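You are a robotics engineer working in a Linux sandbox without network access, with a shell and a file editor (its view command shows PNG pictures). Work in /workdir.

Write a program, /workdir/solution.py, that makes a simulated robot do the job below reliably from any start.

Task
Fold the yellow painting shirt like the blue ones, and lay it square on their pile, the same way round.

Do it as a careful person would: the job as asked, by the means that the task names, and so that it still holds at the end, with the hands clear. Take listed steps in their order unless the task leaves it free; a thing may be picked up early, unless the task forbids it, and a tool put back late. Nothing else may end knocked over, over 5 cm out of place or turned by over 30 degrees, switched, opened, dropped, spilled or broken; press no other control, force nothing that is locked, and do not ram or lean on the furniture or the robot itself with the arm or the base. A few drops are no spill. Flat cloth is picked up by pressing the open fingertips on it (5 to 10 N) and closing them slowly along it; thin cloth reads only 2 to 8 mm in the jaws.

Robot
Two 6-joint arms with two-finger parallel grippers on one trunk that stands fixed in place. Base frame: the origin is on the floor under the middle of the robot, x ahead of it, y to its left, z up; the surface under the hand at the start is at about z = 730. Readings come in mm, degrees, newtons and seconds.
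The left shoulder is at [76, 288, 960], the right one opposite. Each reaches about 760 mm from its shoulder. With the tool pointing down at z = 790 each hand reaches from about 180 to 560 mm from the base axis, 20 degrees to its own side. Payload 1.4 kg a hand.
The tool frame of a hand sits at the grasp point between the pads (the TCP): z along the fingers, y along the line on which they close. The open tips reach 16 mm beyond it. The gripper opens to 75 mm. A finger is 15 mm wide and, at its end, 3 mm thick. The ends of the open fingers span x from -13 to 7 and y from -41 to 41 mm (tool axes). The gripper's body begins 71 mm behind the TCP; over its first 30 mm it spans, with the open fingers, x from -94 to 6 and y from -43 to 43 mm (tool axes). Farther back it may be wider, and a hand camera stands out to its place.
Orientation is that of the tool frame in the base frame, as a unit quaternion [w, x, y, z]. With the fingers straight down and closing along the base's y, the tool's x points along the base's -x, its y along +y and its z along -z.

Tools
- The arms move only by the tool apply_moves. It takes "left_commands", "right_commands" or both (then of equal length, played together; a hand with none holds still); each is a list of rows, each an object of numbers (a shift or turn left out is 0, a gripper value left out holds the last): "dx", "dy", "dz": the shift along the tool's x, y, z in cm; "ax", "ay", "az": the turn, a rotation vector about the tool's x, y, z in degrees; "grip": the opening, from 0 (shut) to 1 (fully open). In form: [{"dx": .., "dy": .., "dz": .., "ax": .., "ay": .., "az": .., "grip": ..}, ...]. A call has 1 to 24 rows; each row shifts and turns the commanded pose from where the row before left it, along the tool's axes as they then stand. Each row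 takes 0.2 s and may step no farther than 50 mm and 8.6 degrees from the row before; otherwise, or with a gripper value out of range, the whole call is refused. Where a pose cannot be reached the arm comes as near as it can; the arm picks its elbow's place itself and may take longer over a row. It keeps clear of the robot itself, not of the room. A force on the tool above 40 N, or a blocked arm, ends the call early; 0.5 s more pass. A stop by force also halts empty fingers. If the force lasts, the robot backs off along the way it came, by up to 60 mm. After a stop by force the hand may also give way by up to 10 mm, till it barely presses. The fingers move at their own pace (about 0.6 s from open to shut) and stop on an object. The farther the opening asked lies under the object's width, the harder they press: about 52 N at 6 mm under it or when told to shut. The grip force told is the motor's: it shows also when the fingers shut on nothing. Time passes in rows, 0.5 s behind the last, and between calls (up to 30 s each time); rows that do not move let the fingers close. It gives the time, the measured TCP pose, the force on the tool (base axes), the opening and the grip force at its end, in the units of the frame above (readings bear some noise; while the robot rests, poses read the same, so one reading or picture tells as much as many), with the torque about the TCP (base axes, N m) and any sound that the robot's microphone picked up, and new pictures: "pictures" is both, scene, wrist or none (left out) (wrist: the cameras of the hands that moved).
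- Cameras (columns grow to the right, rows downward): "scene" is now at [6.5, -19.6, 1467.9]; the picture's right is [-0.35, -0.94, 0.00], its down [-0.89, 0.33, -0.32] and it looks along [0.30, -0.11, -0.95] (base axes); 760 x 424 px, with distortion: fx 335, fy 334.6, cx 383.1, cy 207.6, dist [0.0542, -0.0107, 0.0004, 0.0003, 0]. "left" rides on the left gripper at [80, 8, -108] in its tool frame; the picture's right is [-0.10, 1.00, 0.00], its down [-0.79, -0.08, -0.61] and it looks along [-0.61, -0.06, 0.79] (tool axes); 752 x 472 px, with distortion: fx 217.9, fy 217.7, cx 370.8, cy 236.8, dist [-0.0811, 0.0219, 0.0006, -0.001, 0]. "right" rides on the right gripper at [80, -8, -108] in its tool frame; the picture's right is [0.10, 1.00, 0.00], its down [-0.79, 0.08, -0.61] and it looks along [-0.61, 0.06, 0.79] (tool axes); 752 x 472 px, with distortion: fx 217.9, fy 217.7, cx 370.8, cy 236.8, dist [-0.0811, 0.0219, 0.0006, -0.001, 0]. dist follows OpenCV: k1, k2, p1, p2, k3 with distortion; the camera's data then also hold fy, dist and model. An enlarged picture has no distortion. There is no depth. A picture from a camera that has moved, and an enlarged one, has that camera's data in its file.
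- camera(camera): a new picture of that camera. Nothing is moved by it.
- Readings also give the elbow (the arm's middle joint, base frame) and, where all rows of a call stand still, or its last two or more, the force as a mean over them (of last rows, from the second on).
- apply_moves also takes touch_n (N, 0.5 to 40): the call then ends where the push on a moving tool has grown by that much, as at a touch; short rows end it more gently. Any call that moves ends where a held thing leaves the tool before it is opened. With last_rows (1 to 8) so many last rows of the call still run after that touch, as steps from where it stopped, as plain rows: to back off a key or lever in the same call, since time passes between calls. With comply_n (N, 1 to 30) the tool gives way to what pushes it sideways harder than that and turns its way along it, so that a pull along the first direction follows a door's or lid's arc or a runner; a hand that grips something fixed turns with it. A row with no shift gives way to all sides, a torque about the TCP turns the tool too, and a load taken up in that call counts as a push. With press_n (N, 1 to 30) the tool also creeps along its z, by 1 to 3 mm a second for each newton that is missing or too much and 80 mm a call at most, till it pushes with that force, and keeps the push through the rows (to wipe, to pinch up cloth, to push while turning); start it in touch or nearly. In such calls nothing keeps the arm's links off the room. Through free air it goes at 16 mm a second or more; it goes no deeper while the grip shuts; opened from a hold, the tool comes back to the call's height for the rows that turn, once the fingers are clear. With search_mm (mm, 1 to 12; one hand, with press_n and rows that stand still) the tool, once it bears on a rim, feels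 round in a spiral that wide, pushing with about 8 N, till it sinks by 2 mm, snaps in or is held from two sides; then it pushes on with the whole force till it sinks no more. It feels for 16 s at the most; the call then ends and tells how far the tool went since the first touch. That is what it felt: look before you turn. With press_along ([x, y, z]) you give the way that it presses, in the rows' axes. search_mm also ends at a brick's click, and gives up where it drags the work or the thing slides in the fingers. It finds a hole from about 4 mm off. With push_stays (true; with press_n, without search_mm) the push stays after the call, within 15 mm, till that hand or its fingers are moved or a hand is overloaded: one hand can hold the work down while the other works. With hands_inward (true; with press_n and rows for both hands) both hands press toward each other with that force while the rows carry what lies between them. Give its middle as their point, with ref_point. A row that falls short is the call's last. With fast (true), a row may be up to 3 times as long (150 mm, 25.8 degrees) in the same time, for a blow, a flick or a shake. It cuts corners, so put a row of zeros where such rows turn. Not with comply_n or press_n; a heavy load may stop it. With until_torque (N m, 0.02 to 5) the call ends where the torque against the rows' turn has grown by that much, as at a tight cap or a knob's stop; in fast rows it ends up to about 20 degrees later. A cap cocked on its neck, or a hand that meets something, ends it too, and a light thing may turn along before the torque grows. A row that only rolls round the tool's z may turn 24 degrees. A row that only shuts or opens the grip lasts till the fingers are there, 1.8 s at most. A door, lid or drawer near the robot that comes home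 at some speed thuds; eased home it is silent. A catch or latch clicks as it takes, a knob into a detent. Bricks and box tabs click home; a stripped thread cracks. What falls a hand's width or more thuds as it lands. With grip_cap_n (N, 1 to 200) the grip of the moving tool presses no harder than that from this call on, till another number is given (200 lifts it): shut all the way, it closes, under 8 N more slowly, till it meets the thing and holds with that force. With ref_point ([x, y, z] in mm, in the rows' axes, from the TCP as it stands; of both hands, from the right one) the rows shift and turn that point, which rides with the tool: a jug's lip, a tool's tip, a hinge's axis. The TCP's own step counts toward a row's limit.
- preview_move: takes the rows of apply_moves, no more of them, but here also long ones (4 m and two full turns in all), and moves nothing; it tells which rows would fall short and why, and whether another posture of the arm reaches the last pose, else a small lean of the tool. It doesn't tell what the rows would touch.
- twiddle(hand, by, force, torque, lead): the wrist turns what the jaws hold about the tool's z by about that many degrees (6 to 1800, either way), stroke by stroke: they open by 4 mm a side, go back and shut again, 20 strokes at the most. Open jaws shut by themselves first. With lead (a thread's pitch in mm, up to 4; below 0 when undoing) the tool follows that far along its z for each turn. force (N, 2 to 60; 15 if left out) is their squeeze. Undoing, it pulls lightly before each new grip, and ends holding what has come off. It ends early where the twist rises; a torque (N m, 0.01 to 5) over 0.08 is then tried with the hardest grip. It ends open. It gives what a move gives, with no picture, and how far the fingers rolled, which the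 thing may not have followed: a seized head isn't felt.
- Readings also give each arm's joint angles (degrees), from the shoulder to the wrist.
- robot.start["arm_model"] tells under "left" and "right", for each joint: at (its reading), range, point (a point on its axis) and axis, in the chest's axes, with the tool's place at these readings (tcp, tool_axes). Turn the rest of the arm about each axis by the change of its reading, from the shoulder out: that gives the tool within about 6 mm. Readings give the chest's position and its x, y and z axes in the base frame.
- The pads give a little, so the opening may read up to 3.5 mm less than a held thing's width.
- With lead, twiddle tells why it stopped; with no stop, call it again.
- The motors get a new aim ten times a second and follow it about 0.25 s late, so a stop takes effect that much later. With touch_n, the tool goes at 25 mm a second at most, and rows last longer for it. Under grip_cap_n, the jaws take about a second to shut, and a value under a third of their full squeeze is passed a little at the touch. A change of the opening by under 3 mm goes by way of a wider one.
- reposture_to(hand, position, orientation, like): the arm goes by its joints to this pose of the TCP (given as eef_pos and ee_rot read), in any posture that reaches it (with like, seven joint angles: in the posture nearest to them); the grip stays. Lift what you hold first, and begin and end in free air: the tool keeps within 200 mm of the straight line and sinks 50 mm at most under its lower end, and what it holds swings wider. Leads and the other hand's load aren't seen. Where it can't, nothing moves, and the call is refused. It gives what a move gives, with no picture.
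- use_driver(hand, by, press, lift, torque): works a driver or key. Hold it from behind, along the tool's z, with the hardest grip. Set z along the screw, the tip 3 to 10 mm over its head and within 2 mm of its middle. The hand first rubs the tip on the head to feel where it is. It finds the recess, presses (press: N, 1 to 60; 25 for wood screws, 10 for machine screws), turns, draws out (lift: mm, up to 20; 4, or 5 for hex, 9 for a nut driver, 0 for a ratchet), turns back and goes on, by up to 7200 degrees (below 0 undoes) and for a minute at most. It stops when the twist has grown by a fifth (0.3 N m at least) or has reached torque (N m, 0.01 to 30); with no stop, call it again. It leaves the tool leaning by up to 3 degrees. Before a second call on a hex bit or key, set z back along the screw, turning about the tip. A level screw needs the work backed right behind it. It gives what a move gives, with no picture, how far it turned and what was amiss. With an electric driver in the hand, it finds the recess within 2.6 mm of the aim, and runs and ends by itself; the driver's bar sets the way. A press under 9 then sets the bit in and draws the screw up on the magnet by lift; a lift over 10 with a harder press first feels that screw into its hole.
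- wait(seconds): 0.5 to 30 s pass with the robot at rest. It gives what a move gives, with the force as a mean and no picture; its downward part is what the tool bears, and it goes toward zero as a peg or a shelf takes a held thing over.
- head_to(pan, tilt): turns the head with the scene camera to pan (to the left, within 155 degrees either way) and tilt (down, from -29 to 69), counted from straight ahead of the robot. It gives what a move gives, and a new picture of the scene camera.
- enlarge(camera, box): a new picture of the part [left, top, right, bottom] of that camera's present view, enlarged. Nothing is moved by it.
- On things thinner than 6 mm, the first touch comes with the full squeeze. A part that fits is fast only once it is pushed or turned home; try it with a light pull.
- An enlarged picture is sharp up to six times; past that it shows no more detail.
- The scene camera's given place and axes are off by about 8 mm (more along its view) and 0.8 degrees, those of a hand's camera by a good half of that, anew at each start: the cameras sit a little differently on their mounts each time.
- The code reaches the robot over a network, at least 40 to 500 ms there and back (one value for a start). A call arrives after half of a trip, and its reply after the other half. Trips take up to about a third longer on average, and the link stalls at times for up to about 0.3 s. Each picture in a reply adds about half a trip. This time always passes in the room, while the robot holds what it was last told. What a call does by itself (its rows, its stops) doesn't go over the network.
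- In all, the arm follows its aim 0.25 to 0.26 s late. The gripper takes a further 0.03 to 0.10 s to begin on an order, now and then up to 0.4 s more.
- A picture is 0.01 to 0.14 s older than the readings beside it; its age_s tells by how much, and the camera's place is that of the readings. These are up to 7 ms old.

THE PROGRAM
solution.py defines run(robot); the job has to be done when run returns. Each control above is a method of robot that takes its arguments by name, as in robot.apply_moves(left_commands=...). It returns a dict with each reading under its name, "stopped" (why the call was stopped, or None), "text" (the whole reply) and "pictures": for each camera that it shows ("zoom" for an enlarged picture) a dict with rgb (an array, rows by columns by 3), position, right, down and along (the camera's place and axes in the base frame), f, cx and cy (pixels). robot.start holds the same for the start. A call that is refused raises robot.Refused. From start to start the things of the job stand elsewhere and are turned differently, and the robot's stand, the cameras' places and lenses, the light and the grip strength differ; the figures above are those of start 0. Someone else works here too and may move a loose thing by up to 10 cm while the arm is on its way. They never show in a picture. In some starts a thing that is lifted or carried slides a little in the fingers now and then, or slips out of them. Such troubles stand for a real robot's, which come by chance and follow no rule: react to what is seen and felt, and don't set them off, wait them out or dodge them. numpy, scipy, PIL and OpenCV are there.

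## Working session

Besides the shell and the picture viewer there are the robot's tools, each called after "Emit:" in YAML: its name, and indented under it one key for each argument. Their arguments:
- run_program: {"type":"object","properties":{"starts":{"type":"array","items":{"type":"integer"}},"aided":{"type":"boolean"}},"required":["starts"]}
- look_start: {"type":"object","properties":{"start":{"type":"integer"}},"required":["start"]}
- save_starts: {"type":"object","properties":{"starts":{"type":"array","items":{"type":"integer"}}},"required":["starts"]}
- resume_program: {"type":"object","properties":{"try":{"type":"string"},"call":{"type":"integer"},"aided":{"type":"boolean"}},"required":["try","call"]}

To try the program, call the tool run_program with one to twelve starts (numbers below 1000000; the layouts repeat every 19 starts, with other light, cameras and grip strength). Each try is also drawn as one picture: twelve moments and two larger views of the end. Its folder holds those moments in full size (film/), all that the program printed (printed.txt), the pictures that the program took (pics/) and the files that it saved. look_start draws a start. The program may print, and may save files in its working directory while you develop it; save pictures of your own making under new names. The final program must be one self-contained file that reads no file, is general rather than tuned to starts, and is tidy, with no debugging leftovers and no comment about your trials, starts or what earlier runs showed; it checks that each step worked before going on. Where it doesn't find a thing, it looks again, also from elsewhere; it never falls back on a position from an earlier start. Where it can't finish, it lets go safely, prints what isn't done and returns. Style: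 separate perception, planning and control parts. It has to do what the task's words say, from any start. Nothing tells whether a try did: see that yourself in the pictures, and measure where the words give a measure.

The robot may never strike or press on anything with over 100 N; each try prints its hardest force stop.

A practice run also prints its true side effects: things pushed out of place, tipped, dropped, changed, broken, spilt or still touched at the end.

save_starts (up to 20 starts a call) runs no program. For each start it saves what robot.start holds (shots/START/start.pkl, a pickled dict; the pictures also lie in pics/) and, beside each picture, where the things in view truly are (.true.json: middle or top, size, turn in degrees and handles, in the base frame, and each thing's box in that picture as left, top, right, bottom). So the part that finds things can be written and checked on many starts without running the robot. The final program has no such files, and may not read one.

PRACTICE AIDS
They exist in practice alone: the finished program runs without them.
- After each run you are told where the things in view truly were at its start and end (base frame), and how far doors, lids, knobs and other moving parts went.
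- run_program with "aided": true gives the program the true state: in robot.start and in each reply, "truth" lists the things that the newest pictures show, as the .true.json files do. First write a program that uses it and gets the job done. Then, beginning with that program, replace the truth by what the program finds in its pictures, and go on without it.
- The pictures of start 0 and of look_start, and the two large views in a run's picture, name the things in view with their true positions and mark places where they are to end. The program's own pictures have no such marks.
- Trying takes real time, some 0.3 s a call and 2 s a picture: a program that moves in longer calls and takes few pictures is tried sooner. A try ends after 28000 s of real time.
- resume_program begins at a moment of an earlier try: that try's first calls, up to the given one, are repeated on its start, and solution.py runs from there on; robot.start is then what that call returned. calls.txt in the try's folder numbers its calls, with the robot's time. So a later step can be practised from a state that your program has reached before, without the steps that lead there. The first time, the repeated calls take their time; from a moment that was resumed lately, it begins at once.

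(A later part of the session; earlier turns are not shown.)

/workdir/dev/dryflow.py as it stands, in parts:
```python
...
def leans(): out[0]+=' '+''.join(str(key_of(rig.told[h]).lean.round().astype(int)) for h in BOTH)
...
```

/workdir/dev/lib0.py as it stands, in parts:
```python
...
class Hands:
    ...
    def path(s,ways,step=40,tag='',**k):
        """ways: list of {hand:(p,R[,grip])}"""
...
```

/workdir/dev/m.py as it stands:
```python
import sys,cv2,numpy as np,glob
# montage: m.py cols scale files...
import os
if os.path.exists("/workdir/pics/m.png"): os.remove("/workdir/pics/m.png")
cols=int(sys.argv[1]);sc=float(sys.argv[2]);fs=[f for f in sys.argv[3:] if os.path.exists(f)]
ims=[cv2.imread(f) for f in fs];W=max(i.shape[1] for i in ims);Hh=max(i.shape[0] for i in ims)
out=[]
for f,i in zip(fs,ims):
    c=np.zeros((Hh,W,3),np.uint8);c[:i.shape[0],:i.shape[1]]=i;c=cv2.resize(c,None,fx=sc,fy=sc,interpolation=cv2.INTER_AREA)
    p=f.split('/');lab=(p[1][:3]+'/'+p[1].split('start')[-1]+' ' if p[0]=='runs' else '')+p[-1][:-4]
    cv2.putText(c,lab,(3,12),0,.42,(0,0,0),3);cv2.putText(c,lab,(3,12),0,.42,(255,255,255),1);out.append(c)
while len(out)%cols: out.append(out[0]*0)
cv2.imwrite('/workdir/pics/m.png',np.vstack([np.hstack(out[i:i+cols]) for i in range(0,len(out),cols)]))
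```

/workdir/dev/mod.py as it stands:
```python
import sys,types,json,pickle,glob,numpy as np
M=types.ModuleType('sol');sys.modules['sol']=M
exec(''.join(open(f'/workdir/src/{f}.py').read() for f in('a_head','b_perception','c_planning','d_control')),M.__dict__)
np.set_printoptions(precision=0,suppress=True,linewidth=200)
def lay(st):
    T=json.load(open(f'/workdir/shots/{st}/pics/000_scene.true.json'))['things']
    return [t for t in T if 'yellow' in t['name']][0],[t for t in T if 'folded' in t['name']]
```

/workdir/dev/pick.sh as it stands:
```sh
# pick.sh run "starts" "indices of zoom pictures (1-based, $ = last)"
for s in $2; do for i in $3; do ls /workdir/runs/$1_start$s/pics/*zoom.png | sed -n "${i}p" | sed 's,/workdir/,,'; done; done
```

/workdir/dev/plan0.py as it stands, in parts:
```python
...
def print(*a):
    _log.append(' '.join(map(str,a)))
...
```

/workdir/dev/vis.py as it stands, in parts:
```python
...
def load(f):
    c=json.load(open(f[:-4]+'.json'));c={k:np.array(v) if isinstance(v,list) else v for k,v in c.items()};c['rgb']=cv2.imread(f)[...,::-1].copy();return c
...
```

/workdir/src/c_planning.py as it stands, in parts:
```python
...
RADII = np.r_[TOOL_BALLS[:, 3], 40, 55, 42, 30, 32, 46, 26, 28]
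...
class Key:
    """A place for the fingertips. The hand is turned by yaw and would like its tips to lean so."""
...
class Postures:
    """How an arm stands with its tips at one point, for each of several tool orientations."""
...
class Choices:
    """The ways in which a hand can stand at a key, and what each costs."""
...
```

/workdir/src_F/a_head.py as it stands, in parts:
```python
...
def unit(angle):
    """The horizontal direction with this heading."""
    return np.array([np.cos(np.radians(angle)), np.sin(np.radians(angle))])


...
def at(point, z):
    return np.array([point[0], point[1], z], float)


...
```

View /workdir/pics/m.png

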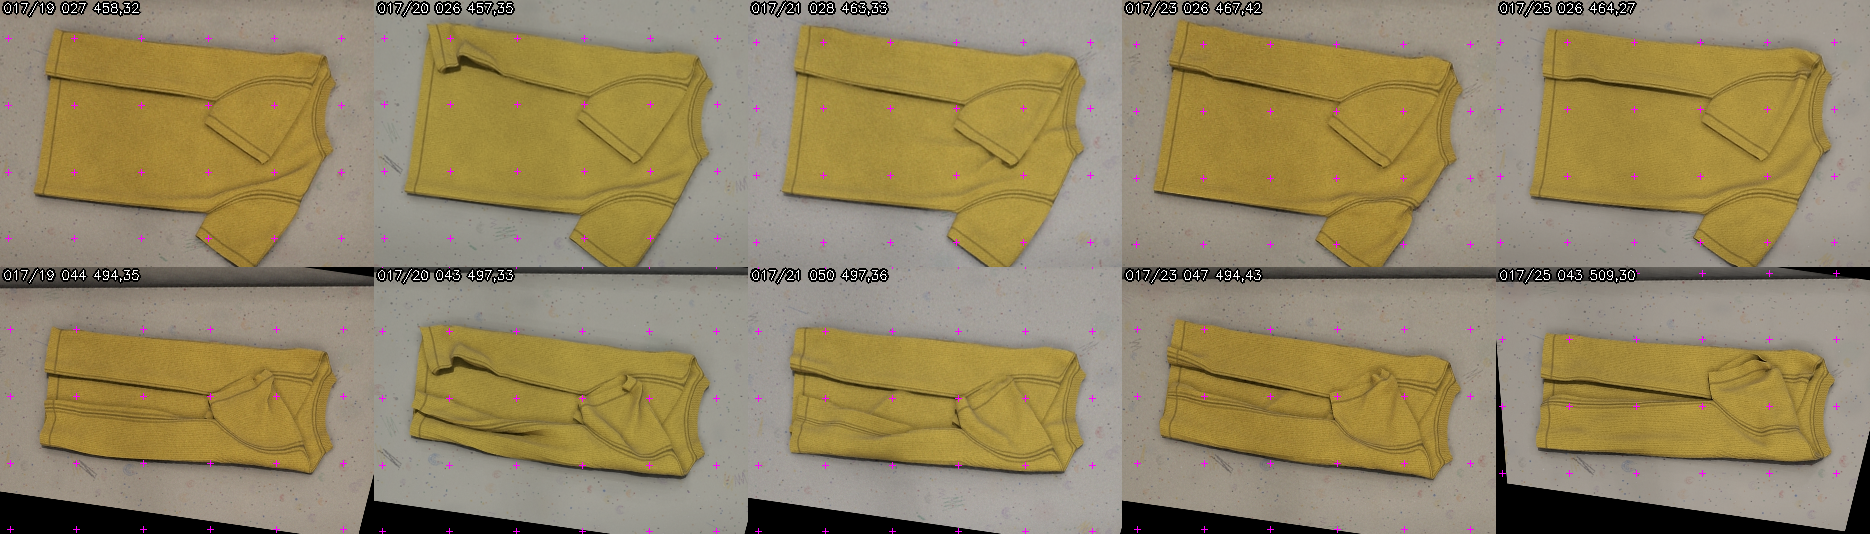

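```bash
cd /workdir && cat > dev/e8.py <<'EOF'
import sys;sys.path.insert(0,'dev')
from mod import M
import numpy as np
for name,L,R in (('shoulders',(408,-150),(536,-166)),('end',(435,60),(563,45)),('spine',(415,-90),(545,-106))):
    print(name)
    for yl in (-97,-75,-52,-30,-7,15):
        row=[]
        for yr in (-7,8,23,38,53,68,83):
            z=732+(28 if name=='end' else 0)
            c=[M.Choices(h,M.Key(M.at(p,z),y,firmness=0,level=name!='end'),None) for h,p,y in(('left',L,yl),('right',R,yr))]
            ok=[k.costs<120 for k in c]
            if not all(o.any() for o in ok): row.append('      --      ');continue
            a,b=c[0].balls[ok[0]],c[1].balls[ok[1]]
            g=(np.linalg.norm(a[:,None,:,None]-b[None,:,None],axis=4)-M.RADII[:,None]-M.RADII).min((2,3))
            i,j=np.unravel_index(g.argmax(),g.shape)
            row.append('%3d (%3d,%3d) '%(g.max(),np.hypot(*c[0].leans[ok[0]][i]),c[1].leans[ok[1]][j]@M.unit(yr)))
        print('  ',yl,''.join(row))
EOF
python3 dev/e8.py; ls runs/017_start26/film; python3 dev/m.py 2 1 runs/017_start26/pics/01[12]_*.png $(ls runs/017_start26/film/*.png | sed -n '10p;11p')
```

```text
shoulders
   -97   3 ( 40, 36)  16 ( 40, 32)  26 ( 40, 16)  37 ( 40,  8)  35 ( 40,  8)  39 ( 40, 28)  40 ( 40, 15) 
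   -75   7 ( 40, 31)  20 ( 40, 32)  35 ( 40, 16)  49 ( 40,  4)  46 ( 40,  4)  46 ( 40, 24)  45 ( 40,  7) 
   -52   6 ( 40, 28)  19 ( 40, 32)  36 ( 40, 28)  54 ( 40,  8)  53 ( 40,  8)  57 ( 40, 20)  55 ( 40, 40) 
   -30   5 ( 40, 28)  15 ( 40, 32)  31 ( 40, 32)  52 ( 40, 28)  62 ( 40, 32)  66 ( 40, 24)  66 ( 40, 40) 
   -7   7 ( 40, 28)   3 ( 40, 28)  20 ( 40, 28)  43 ( 40, 24)  51 ( 40, 24)  60 ( 40, 40)  70 ( 40, 40) 
   15       --            --            --            --            --            --            --      
end
   -97 113 ( 59,  0) 132 ( 59, 16) 162 ( 59, 32) 173 ( 64, 40) 156 ( 64, 44) 154 ( 64, 48) 144 ( 64, 47) 
   -75 106 ( 50,  0) 126 ( 48, 16) 147 ( 52, 32) 154 ( 59, 40) 141 ( 64, 44) 137 ( 64, 48) 135 ( 64, 44) 
   -52 113 ( 54,  0) 127 ( 50, 16) 140 ( 48, 32) 139 ( 52, 40) 122 ( 59, 44) 119 ( 59, 48) 113 ( 59, 44) 
   -30 130 ( 64,  0) 139 ( 54, 16) 145 ( 52, 32) 139 ( 52, 40) 121 ( 52, 44) 112 ( 52, 48)  95 ( 52, 47) 
   -7 147 ( 64,  0) 154 ( 64, 16) 158 ( 64, 32) 152 ( 64, 40) 133 ( 59, 44) 116 ( 59, 48) 103 ( 64, 47) 
   15 139 ( 64,  0) 154 ( 58, 16) 176 ( 64, 32) 170 ( 64, 40) 152 ( 64, 44) 137 ( 64, 48) 123 ( 64, 47) 
spine
   -97   4 ( 40, 36)  17 ( 40, 32)  27 ( 40, 16)  32 ( 40, 12)  36 ( 40, 36)  41 ( 40, 28)  41 ( 40, 15) 
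   -75   9 ( 40, 36)  25 ( 40, 32)  36 ( 40, 20)  43 ( 40, 12)  44 ( 40, 36)  48 ( 40, 24)  46 ( 40, 11) 
   -52   6 ( 40, 28)  19 ( 40, 32)  37 ( 40, 28)  53 ( 40, 12)  54 ( 40, 32)  58 ( 40, 20)  57 ( 40, 40) 
   -30   7 ( 40, 28)  15 ( 40, 32)  35 ( 40, 32)  54 ( 40, 28)  64 ( 40, 32)  69 ( 40, 20)  68 ( 40, 40) 
   -7   9 ( 40, 28)   6 ( 40, 36)  23 ( 40, 32)  43 ( 40, 24)  52 ( 40, 24)  65 ( 40, 40)  74 ( 40, 40) 
   15   7 ( 40, 28)  -4 ( 40, 36)  10 ( 40, 28)  36 ( 40, 24)  40 ( 40, 24)  43 ( 40, 28)  50 ( 40, 40) 
00_0s.png
01_0s.png
02_1s.png
03_1s.png
04_7s.png
05_7s.png
06_12s.png
07_12s.png
08_17s.png
09_17s.png
10_21s.png
11_21s.png
```

View /workdir/pics/m.png

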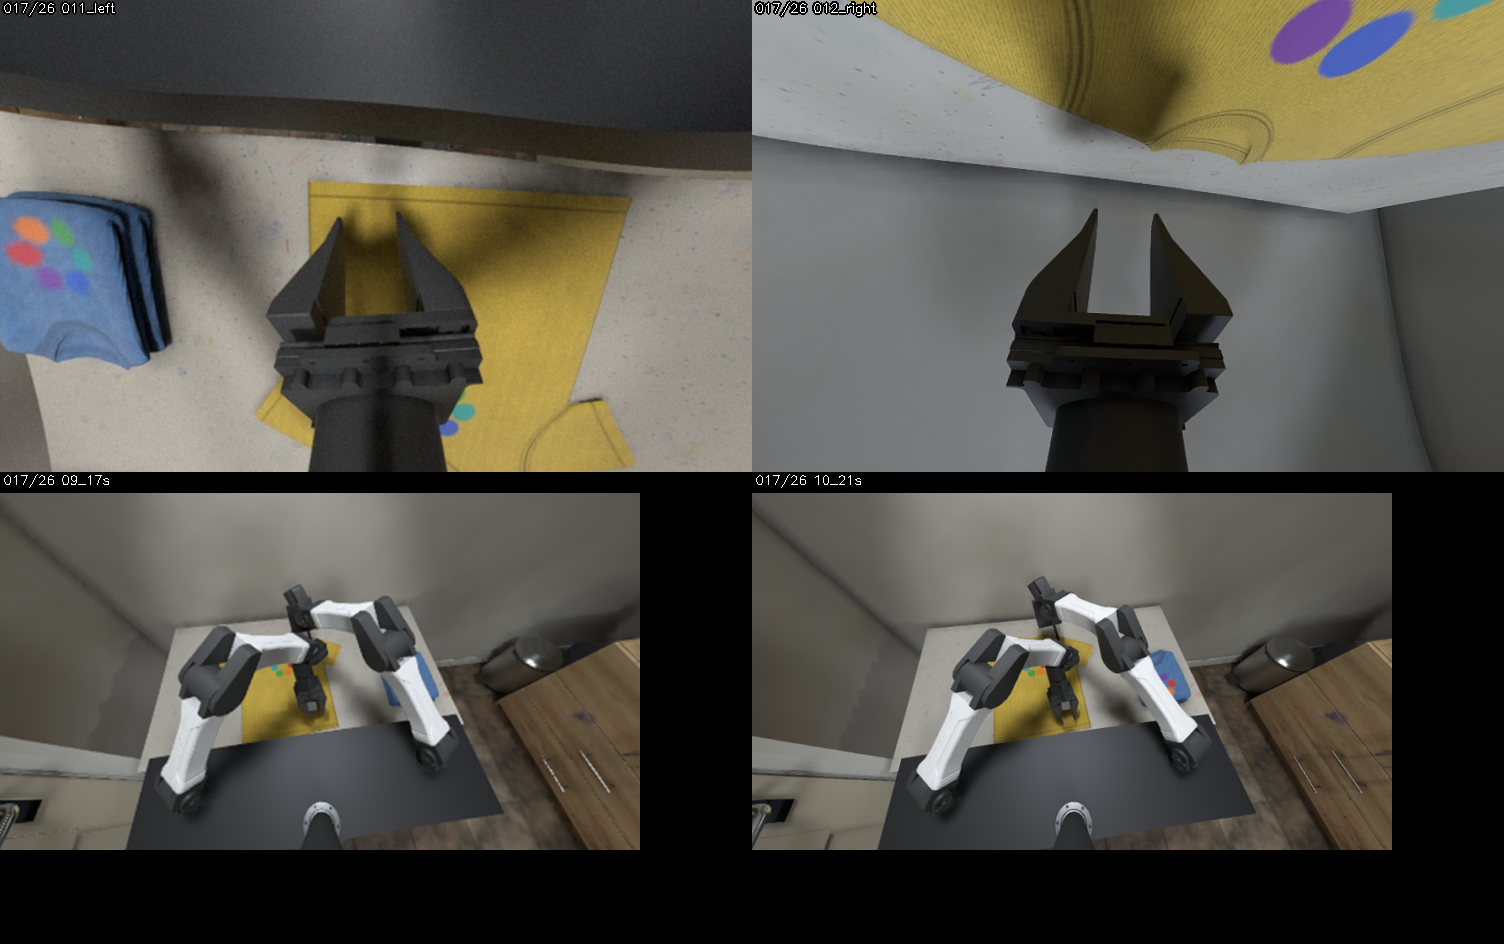

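```bash
cd /workdir && cat dev/vis.py | head -12; cat > dev/e9.py <<'EOF'
import sys,re,glob,json;sys.path.insert(0,'dev')
from mod import M
import numpy as np,pickle
from scipy.spatial.transform import Rotation as R
np.set_printoptions(precision=1,suppress=True,linewidth=200)
CAM={'left':(np.array([80,8,-108.]),np.array([[-.10,1,0],[-.79,-.08,-.61],[-.61,-.06,.79]])),'right':(np.array([80,-8,-108.]),np.array([[.10,1,0],[-.79,.08,-.61],[-.61,.06,.79]]))}
data=[]
for d in sorted(glob.glob('runs/01[2367]_*')):
    L=[l for l in open(d+'/log.txt') if 'locate_hand' in l and 'q' in l]
    F=[f for f in sorted(glob.glob(d+'/pics/*_left.json')+glob.glob(d+'/pics/*_right.json')) if '/000_' not in f]
    if len(L)!=len(F): continue
    tip={h:np.zeros(3) for h in CAM};we={h:[] for h in CAM};rows=[]
    for n,(l,f) in enumerate(zip(L,F)):
        h='left' if 'left' in f else 'right';j=json.load(open(f))
        a,b=[np.array(x.split(),float) for x in re.findall(r'\[(.*?)\]',l)];q=float(l.split('q')[-1])
        A=np.array([j[k] for k in('right','down','along')]);ax=R.from_matrix(A.T@CAM[h][1]).as_matrix();p=np.array(j['position'])-ax@CAM[h][0]+ax@M.TIP_IN_TOOL
        if q<.6 or ('017' in d and n>5): continue
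        P=M.Postures(h,p,ax);J=P.joint_axes[0];lev=np.cross(J,p-P.joint_points[0])
        turn=(R.from_rotvec(b,degrees=True)*R.from_rotvec(np.mean(we[h] or [np.zeros(3)],0)@J[3:])).as_rotvec()
        flat=n<4
        if flat: we[h].append(np.linalg.solve(J[3:].T,turn))
        tip[h]=tip[h]+a;rows.append((h,flat,tip[h].copy(),turn,J,lev,p,q))
    data.append((d,rows))
def test(sq,so,sn,st,walk,verbose=False):
    E=[];T=[]
    for d,rows in data:
        x=np.zeros(21);P=np.diag(np.r_[np.radians(sq),np.radians(sq),so,[1]*6]**2)
        seen=set()
        for h,flat,tip,turn,J,lev,p,q in rows:
            k=0 if h=='left' else 1
            H=np.zeros((6,21));H[:3,6*k:6*k+6]=lev.T;H[3:,6*k:6*k+6]=J.T;H[:3,12:15]=np.eye(3);H[:3,15+3*k:18+3*k]=np.eye(3)
            P[15+3*k:18+3*k,15+3*k:18+3*k]+=np.eye(3)*walk**2
            z=np.r_[tip,turn];N=np.r_[[sn]*3,[np.radians(st)]*3]**2;i=slice(0,6) if flat else slice(0,2)
            r=(z-H@x)
            if h in seen:
                E.append(r[:2])
                if flat: T.append(np.r_[r[2],np.degrees(r[3:])])
                if verbose: print(d,h,p,r[:3],q)
            seen.add(h)
            K=P@H[i].T@np.linalg.inv(H[i]@P@H[i].T+np.diag(N[i]));x=x+K@r[i];P=P-K@H[i]@P
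    return np.sqrt(np.mean(np.square(E),0)),np.median(np.linalg.norm(E,axis=1)).round(1),np.sqrt(np.mean(np.square(T),0)),len(E)
if __name__=='__main__':
    print('const',test([1e-3]*6,[10,10,5],1,1,30))
    for sq in ([.01]*3+[3]*3,[.5]*3+[3]*3,[1]*3+[2]*3,[1.5]*6):
        for sn,w in ((2,0),(4,0),(3,3),(1,30)): print(sq,sn,w,test(sq,[10,10,5],sn,1,w))
EOF
python3 dev/e9.py
```

```text
import numpy as np,cv2,json
def load(f):
    c=json.load(open(f[:-4]+'.json'));c={k:np.array(v) if isinstance(v,list) else v for k,v in c.items()};c['rgb']=cv2.imread(f)[...,::-1].copy();return c
def project(c,P):
    d=np.asarray(P,float)-c['position'];z=d@c['along'];x=d@c['right']/z;y=d@c['down']/z
    if 'dist' in c:
        k1,k2,p1,p2,k3=c['dist'];r=x*x+y*y;g=1+k1*r+k2*r*r+k3*r**3
        x,y=x*g+2*p1*x*y+p2*(r+2*x*x),y*g+p1*(r+2*y*y)+2*p2*x*y
    return np.stack([c['cx']+c['f']*x,c['cy']+c.get('fy',c['f'])*y],-1)
def ray(c,uv):
    K=np.array([[c['f'],0,c['cx']],[0,c.get('fy',c['f']),c['cy']],[0,0,1]])
    p=cv2.undistortPointsIter(np.array(uv,float).reshape(-1,1,2),K,c.get('dist',np.zeros(5)),None,None,(3,50,1e-8)).reshape(-1,2)
const (array([6.5, 7.2]), np.float64(6.0), array([5.9, 2.3, 1.9, 1.8]), 119)
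[0.01, 0.01, 0.01, 3, 3, 3] 2 0 (array([6.5, 6.3]), np.float64(5.7), array([5. , 1.3, 1.6, 0.7]), 119)
[0.01, 0.01, 0.01, 3, 3, 3] 4 0 (array([7. , 6.9]), np.float64(7.1), array([4.9, 1. , 1.1, 0.6]), 119)
[0.01, 0.01, 0.01, 3, 3, 3] 3 3 (array([6.2, 6.5]), np.float64(5.8), array([4.7, 1. , 1. , 0.6]), 119)
[0.01, 0.01, 0.01, 3, 3, 3] 1 30 (array([6.2, 7.1]), np.float64(5.8), array([4.6, 0.7, 0.5, 0.6]), 119)
[0.5, 0.5, 0.5, 3, 3, 3] 2 0 (array([6.4, 6.3]), np.float64(5.4), array([4.6, 1. , 1.3, 0.7]), 119)
[0.5, 0.5, 0.5, 3, 3, 3] 4 0 (array([6.8, 6.6]), np.float64(6.2), array([4.5, 0.9, 1. , 0.6]), 119)
[0.5, 0.5, 0.5, 3, 3, 3] 3 3 (array([6. , 6.4]), np.float64(5.4), array([4.6, 0.9, 0.9, 0.6]), 119)
[0.5, 0.5, 0.5, 3, 3, 3] 1 30 (array([6.2, 7. ]), np.float64(5.8), array([4.6, 0.7, 0.5, 0.6]), 119)
[1, 1, 1, 2, 2, 2] 2 0 (array([6.4, 6.5]), np.float64(5.4), array([4.6, 0.9, 1.1, 0.7]), 119)
[1, 1, 1, 2, 2, 2] 4 0 (array([6.6, 6.6]), np.float64(5.8), array([4.6, 0.9, 0.9, 0.7]), 119)
[1, 1, 1, 2, 2, 2] 3 3 (array([6. , 6.5]), np.float64(5.4), array([4.6, 0.9, 0.8, 0.7]), 119)
[1, 1, 1, 2, 2, 2] 1 30 (array([6., 7.]), np.float64(6.3), array([4.6, 0.8, 0.6, 0.6]), 119)
[1.5, 1.5, 1.5, 1.5, 1.5, 1.5] 2 0 (array([6.5, 6.6]), np.float64(5.8), array([4.7, 1. , 1. , 0.7]), 119)
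[1.5, 1.5, 1.5, 1.5, 1.5, 1.5] 4 0 (array([6.7, 6.8]), np.float64(6.1), array([4.8, 1. , 0.9, 0.7]), 119)
[1.5, 1.5, 1.5, 1.5, 1.5, 1.5] 3 3 (array([6.1, 6.6]), np.float64(5.6), array([4.7, 1. , 0.8, 0.7]), 119)
[1.5, 1.5, 1.5, 1.5, 1.5, 1.5] 1 30 (array([6.2, 7.3]), np.float64(6.6), array([4.7, 1. , 0.6, 0.6]), 119)
```

```bash
cd /workdir && for s in 19 20 21 23 25; do echo == $s; sed -n '/fit_cut.*h-9/,/fit_rectangle Y/p' runs/017_start$s/log.txt | grep -v "press/\|STATE\|park\|rectangle" | cut -c1-150 | awk '!/shut/||(n++%2)'; done; python3 dev/m.py 2 1 $(sh dev/pick.sh 017 "19 21 23 25" 6)
```

```text
== 19
     fit_cut [524.5 244.6] h-95.3 s0.971 q0.99
22 53s travel/take | l [381. 216. 826.] F[ 5. -1. -0.] w30.1 | r [270. -81. 820.] F[-5. -6.  1.] w29.8
     locate_hand [-12.   -3.4  -0. ] [-0.   0.   0.6] q1.00
     locate_hand [-4.3  3.7 -0. ] [ 0.  -0.   0.7] q1.00
28 60s shut/pinch | l [390. 217. 763.] F[ 2.  1. -4.] w2.2 | r [274. -84. 758.] F[-0.  0. -2.] w1.9
29 65s carry/fold_second_side | l [488. 210. 766.] F[-5.  1.  0.] w2.2 | r [ 530. -110.  766.] F[-7. -1.  0.] w1.9
30 66s let_go/fold_second_side | l [524. 205. 765.] F[-10.   2.   1.] w28.2 | r [ 566. -114.  761.] F[15.  5. -2.] w28.1
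31 69s let_go/fold_second_side | l [528. 210. 865.] F[ 2. -0. -0.] w28.2 | r [ 561. -129.  860.] F[ 2.  1. -1.] w28.1
== 20
     fit_cut [529.3 244.9] h-96.4 s0.975 q0.89
22 54s travel/take | l [369. 212. 818.] F[0. 0. 2.] w29.6 | r [250. -60. 829.] F[ 3.  6. -1.] w30.4
     locate_hand [-18.8  -2.8  -0.1] [ 0.   0.  -0.3] q0.86
     locate_hand [ 9.9 -7.5  0.3] [ 0.  -0.1  0.4] q0.93
28 60s shut/pinch | l [384. 216. 756.] F[ 2. -2. -2.] w2.4 | r [238. -54. 770.] F[ 3.  2. -2.] w1.6
29 65s carry/fold_second_side | l [482. 202. 759.] F[-4.  0.  1.] w2.4 | r [496. -83. 779.] F[-13.  -4.   1.] w1.6
30 66s let_go/fold_second_side | l [488. 202. 755.] F[ 5. -2. -0.] w28.4 | r [504. -85. 775.] F[ 6.  2. -1.] w27.6
31 69s let_go/fold_second_side | l [497. 203. 858.] F[ 5. -2.  0.] w28.4 | r [507. -95. 878.] F[-0.  2. -3.] w27.6
== 21
     fit_cut [534.6 243.2] h-96.3 s0.974 q0.85
22 58s travel/take | l [391. 230. 821.] F[ 6. -0. -0.] w23.8 | r [267. -62. 824.] F[ 4.  6. -1.] w23.5
     locate_hand [-5.9 -5.  -0.1] [0.  0.  0.5] q1.00
     locate_hand [  0.3 -10.9  -0.2] [-0.   0.1  0.6] q1.00
28 65s shut/pinch | l [392. 236. 758.] F[ 6. -1. -3.] w0.0 | r [265. -54. 763.] F[-0.  0. -2.] w1.4
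32 71s shut/pinch | l [392. 236. 756.] F[-5.  1. -0.] w1.7
33 76s carry/fold_second_side | l [492. 223. 761.] F[-5.  1.  0.] w1.7 | r [524. -82. 774.] F[ 6.  4. -1.] w1.4
34 78s let_go/fold_second_side | l [529. 218. 759.] F[13. -2. -3.] w27.7 | r [563. -85. 775.] F[ 1. -0.  1.] w28.3
35 81s let_go/fold_second_side | l [533. 222. 859.] F[-2.  1. -2.] w27.7 | r [553. -97. 870.] F[-7. -2. -3.] w28.3
== 23
     fit_cut [541.2 251.1] h-97.5 s0.975 q0.91
22 51s travel/take | l [383. 252. 819.] F[-4.  1.  1.] w36.2 | r [252. -33. 831.] F[-2. -4.  1.] w35.8
     locate_hand [-1.6 -6.3 -0.3] [0.  0.  0.7] q0.99
     locate_hand [10.1 -6.7 -0. ] [-0.   0.   0.3] q1.00
28 57s shut/pinch | l [383. 257. 760.] F[ 3. -1. -2.] w2.2 | r [242. -30. 767.] F[ 2.  4. -3.] w0.0
32 62s shut/pinch | r [241. -28. 768.] F[-0.  0. -1.] w1.8
33 67s carry/fold_second_side | l [498. 241. 760.] F[ 8. -2. -1.] w2.2 | r [520. -67. 776.] F[2. 1. 0.] w1.8
34 69s let_go/fold_second_side | l [536. 236. 762.] F[-7.  2.  1.] w28.2 | r [558. -69. 778.] F[11.  5. -1.] w27.8
35 71s let_go/fold_second_side | l [537. 237. 860.] F[ 0.  0. -2.] w28.2 | r [552. -86. 872.] F[-1. -1. -2.] w27.8
== 25
     fit_cut [528.2 240. ] h-94.3 s0.973 q0.94
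22 51s travel/take | l [362. 214. 825.] F[ 0.  1. -1.] w29.7 | r [258. -82. 818.] F[0. 0. 1.] w29.7
     locate_hand [-9.1 -7.5 -0.5] [ 0.   0.1 -0.2] q1.00
     locate_hand [-19.9  12.4  -0.2] [-0.   0.  -0.5] q0.85
28 57s shut/pinch | l [369. 224. 762.] F[-1.  0. -1.] w2.2 | r [276. -93. 756.] F[ 4.  6. -3.] w2.2
29 62s carry/fold_second_side | l [468. 214. 766.] F[-2. -0.  0.] w2.2 | r [ 533. -117.  763.] F[-12.  -3.   2.] w2.2
30 64s let_go/fold_second_side | l [524. 209. 767.] F[-8.  2. -0.] w28.1 | r [ 590. -122.  763.] F[-8. -2.  1.] w28.3
31 67s let_go/fold_second_side | l [528. 212. 867.] F[-6.  2. -2.] w28.1 | r [ 581. -137.  857.] F[-6. -2. -4.] w28.3
```

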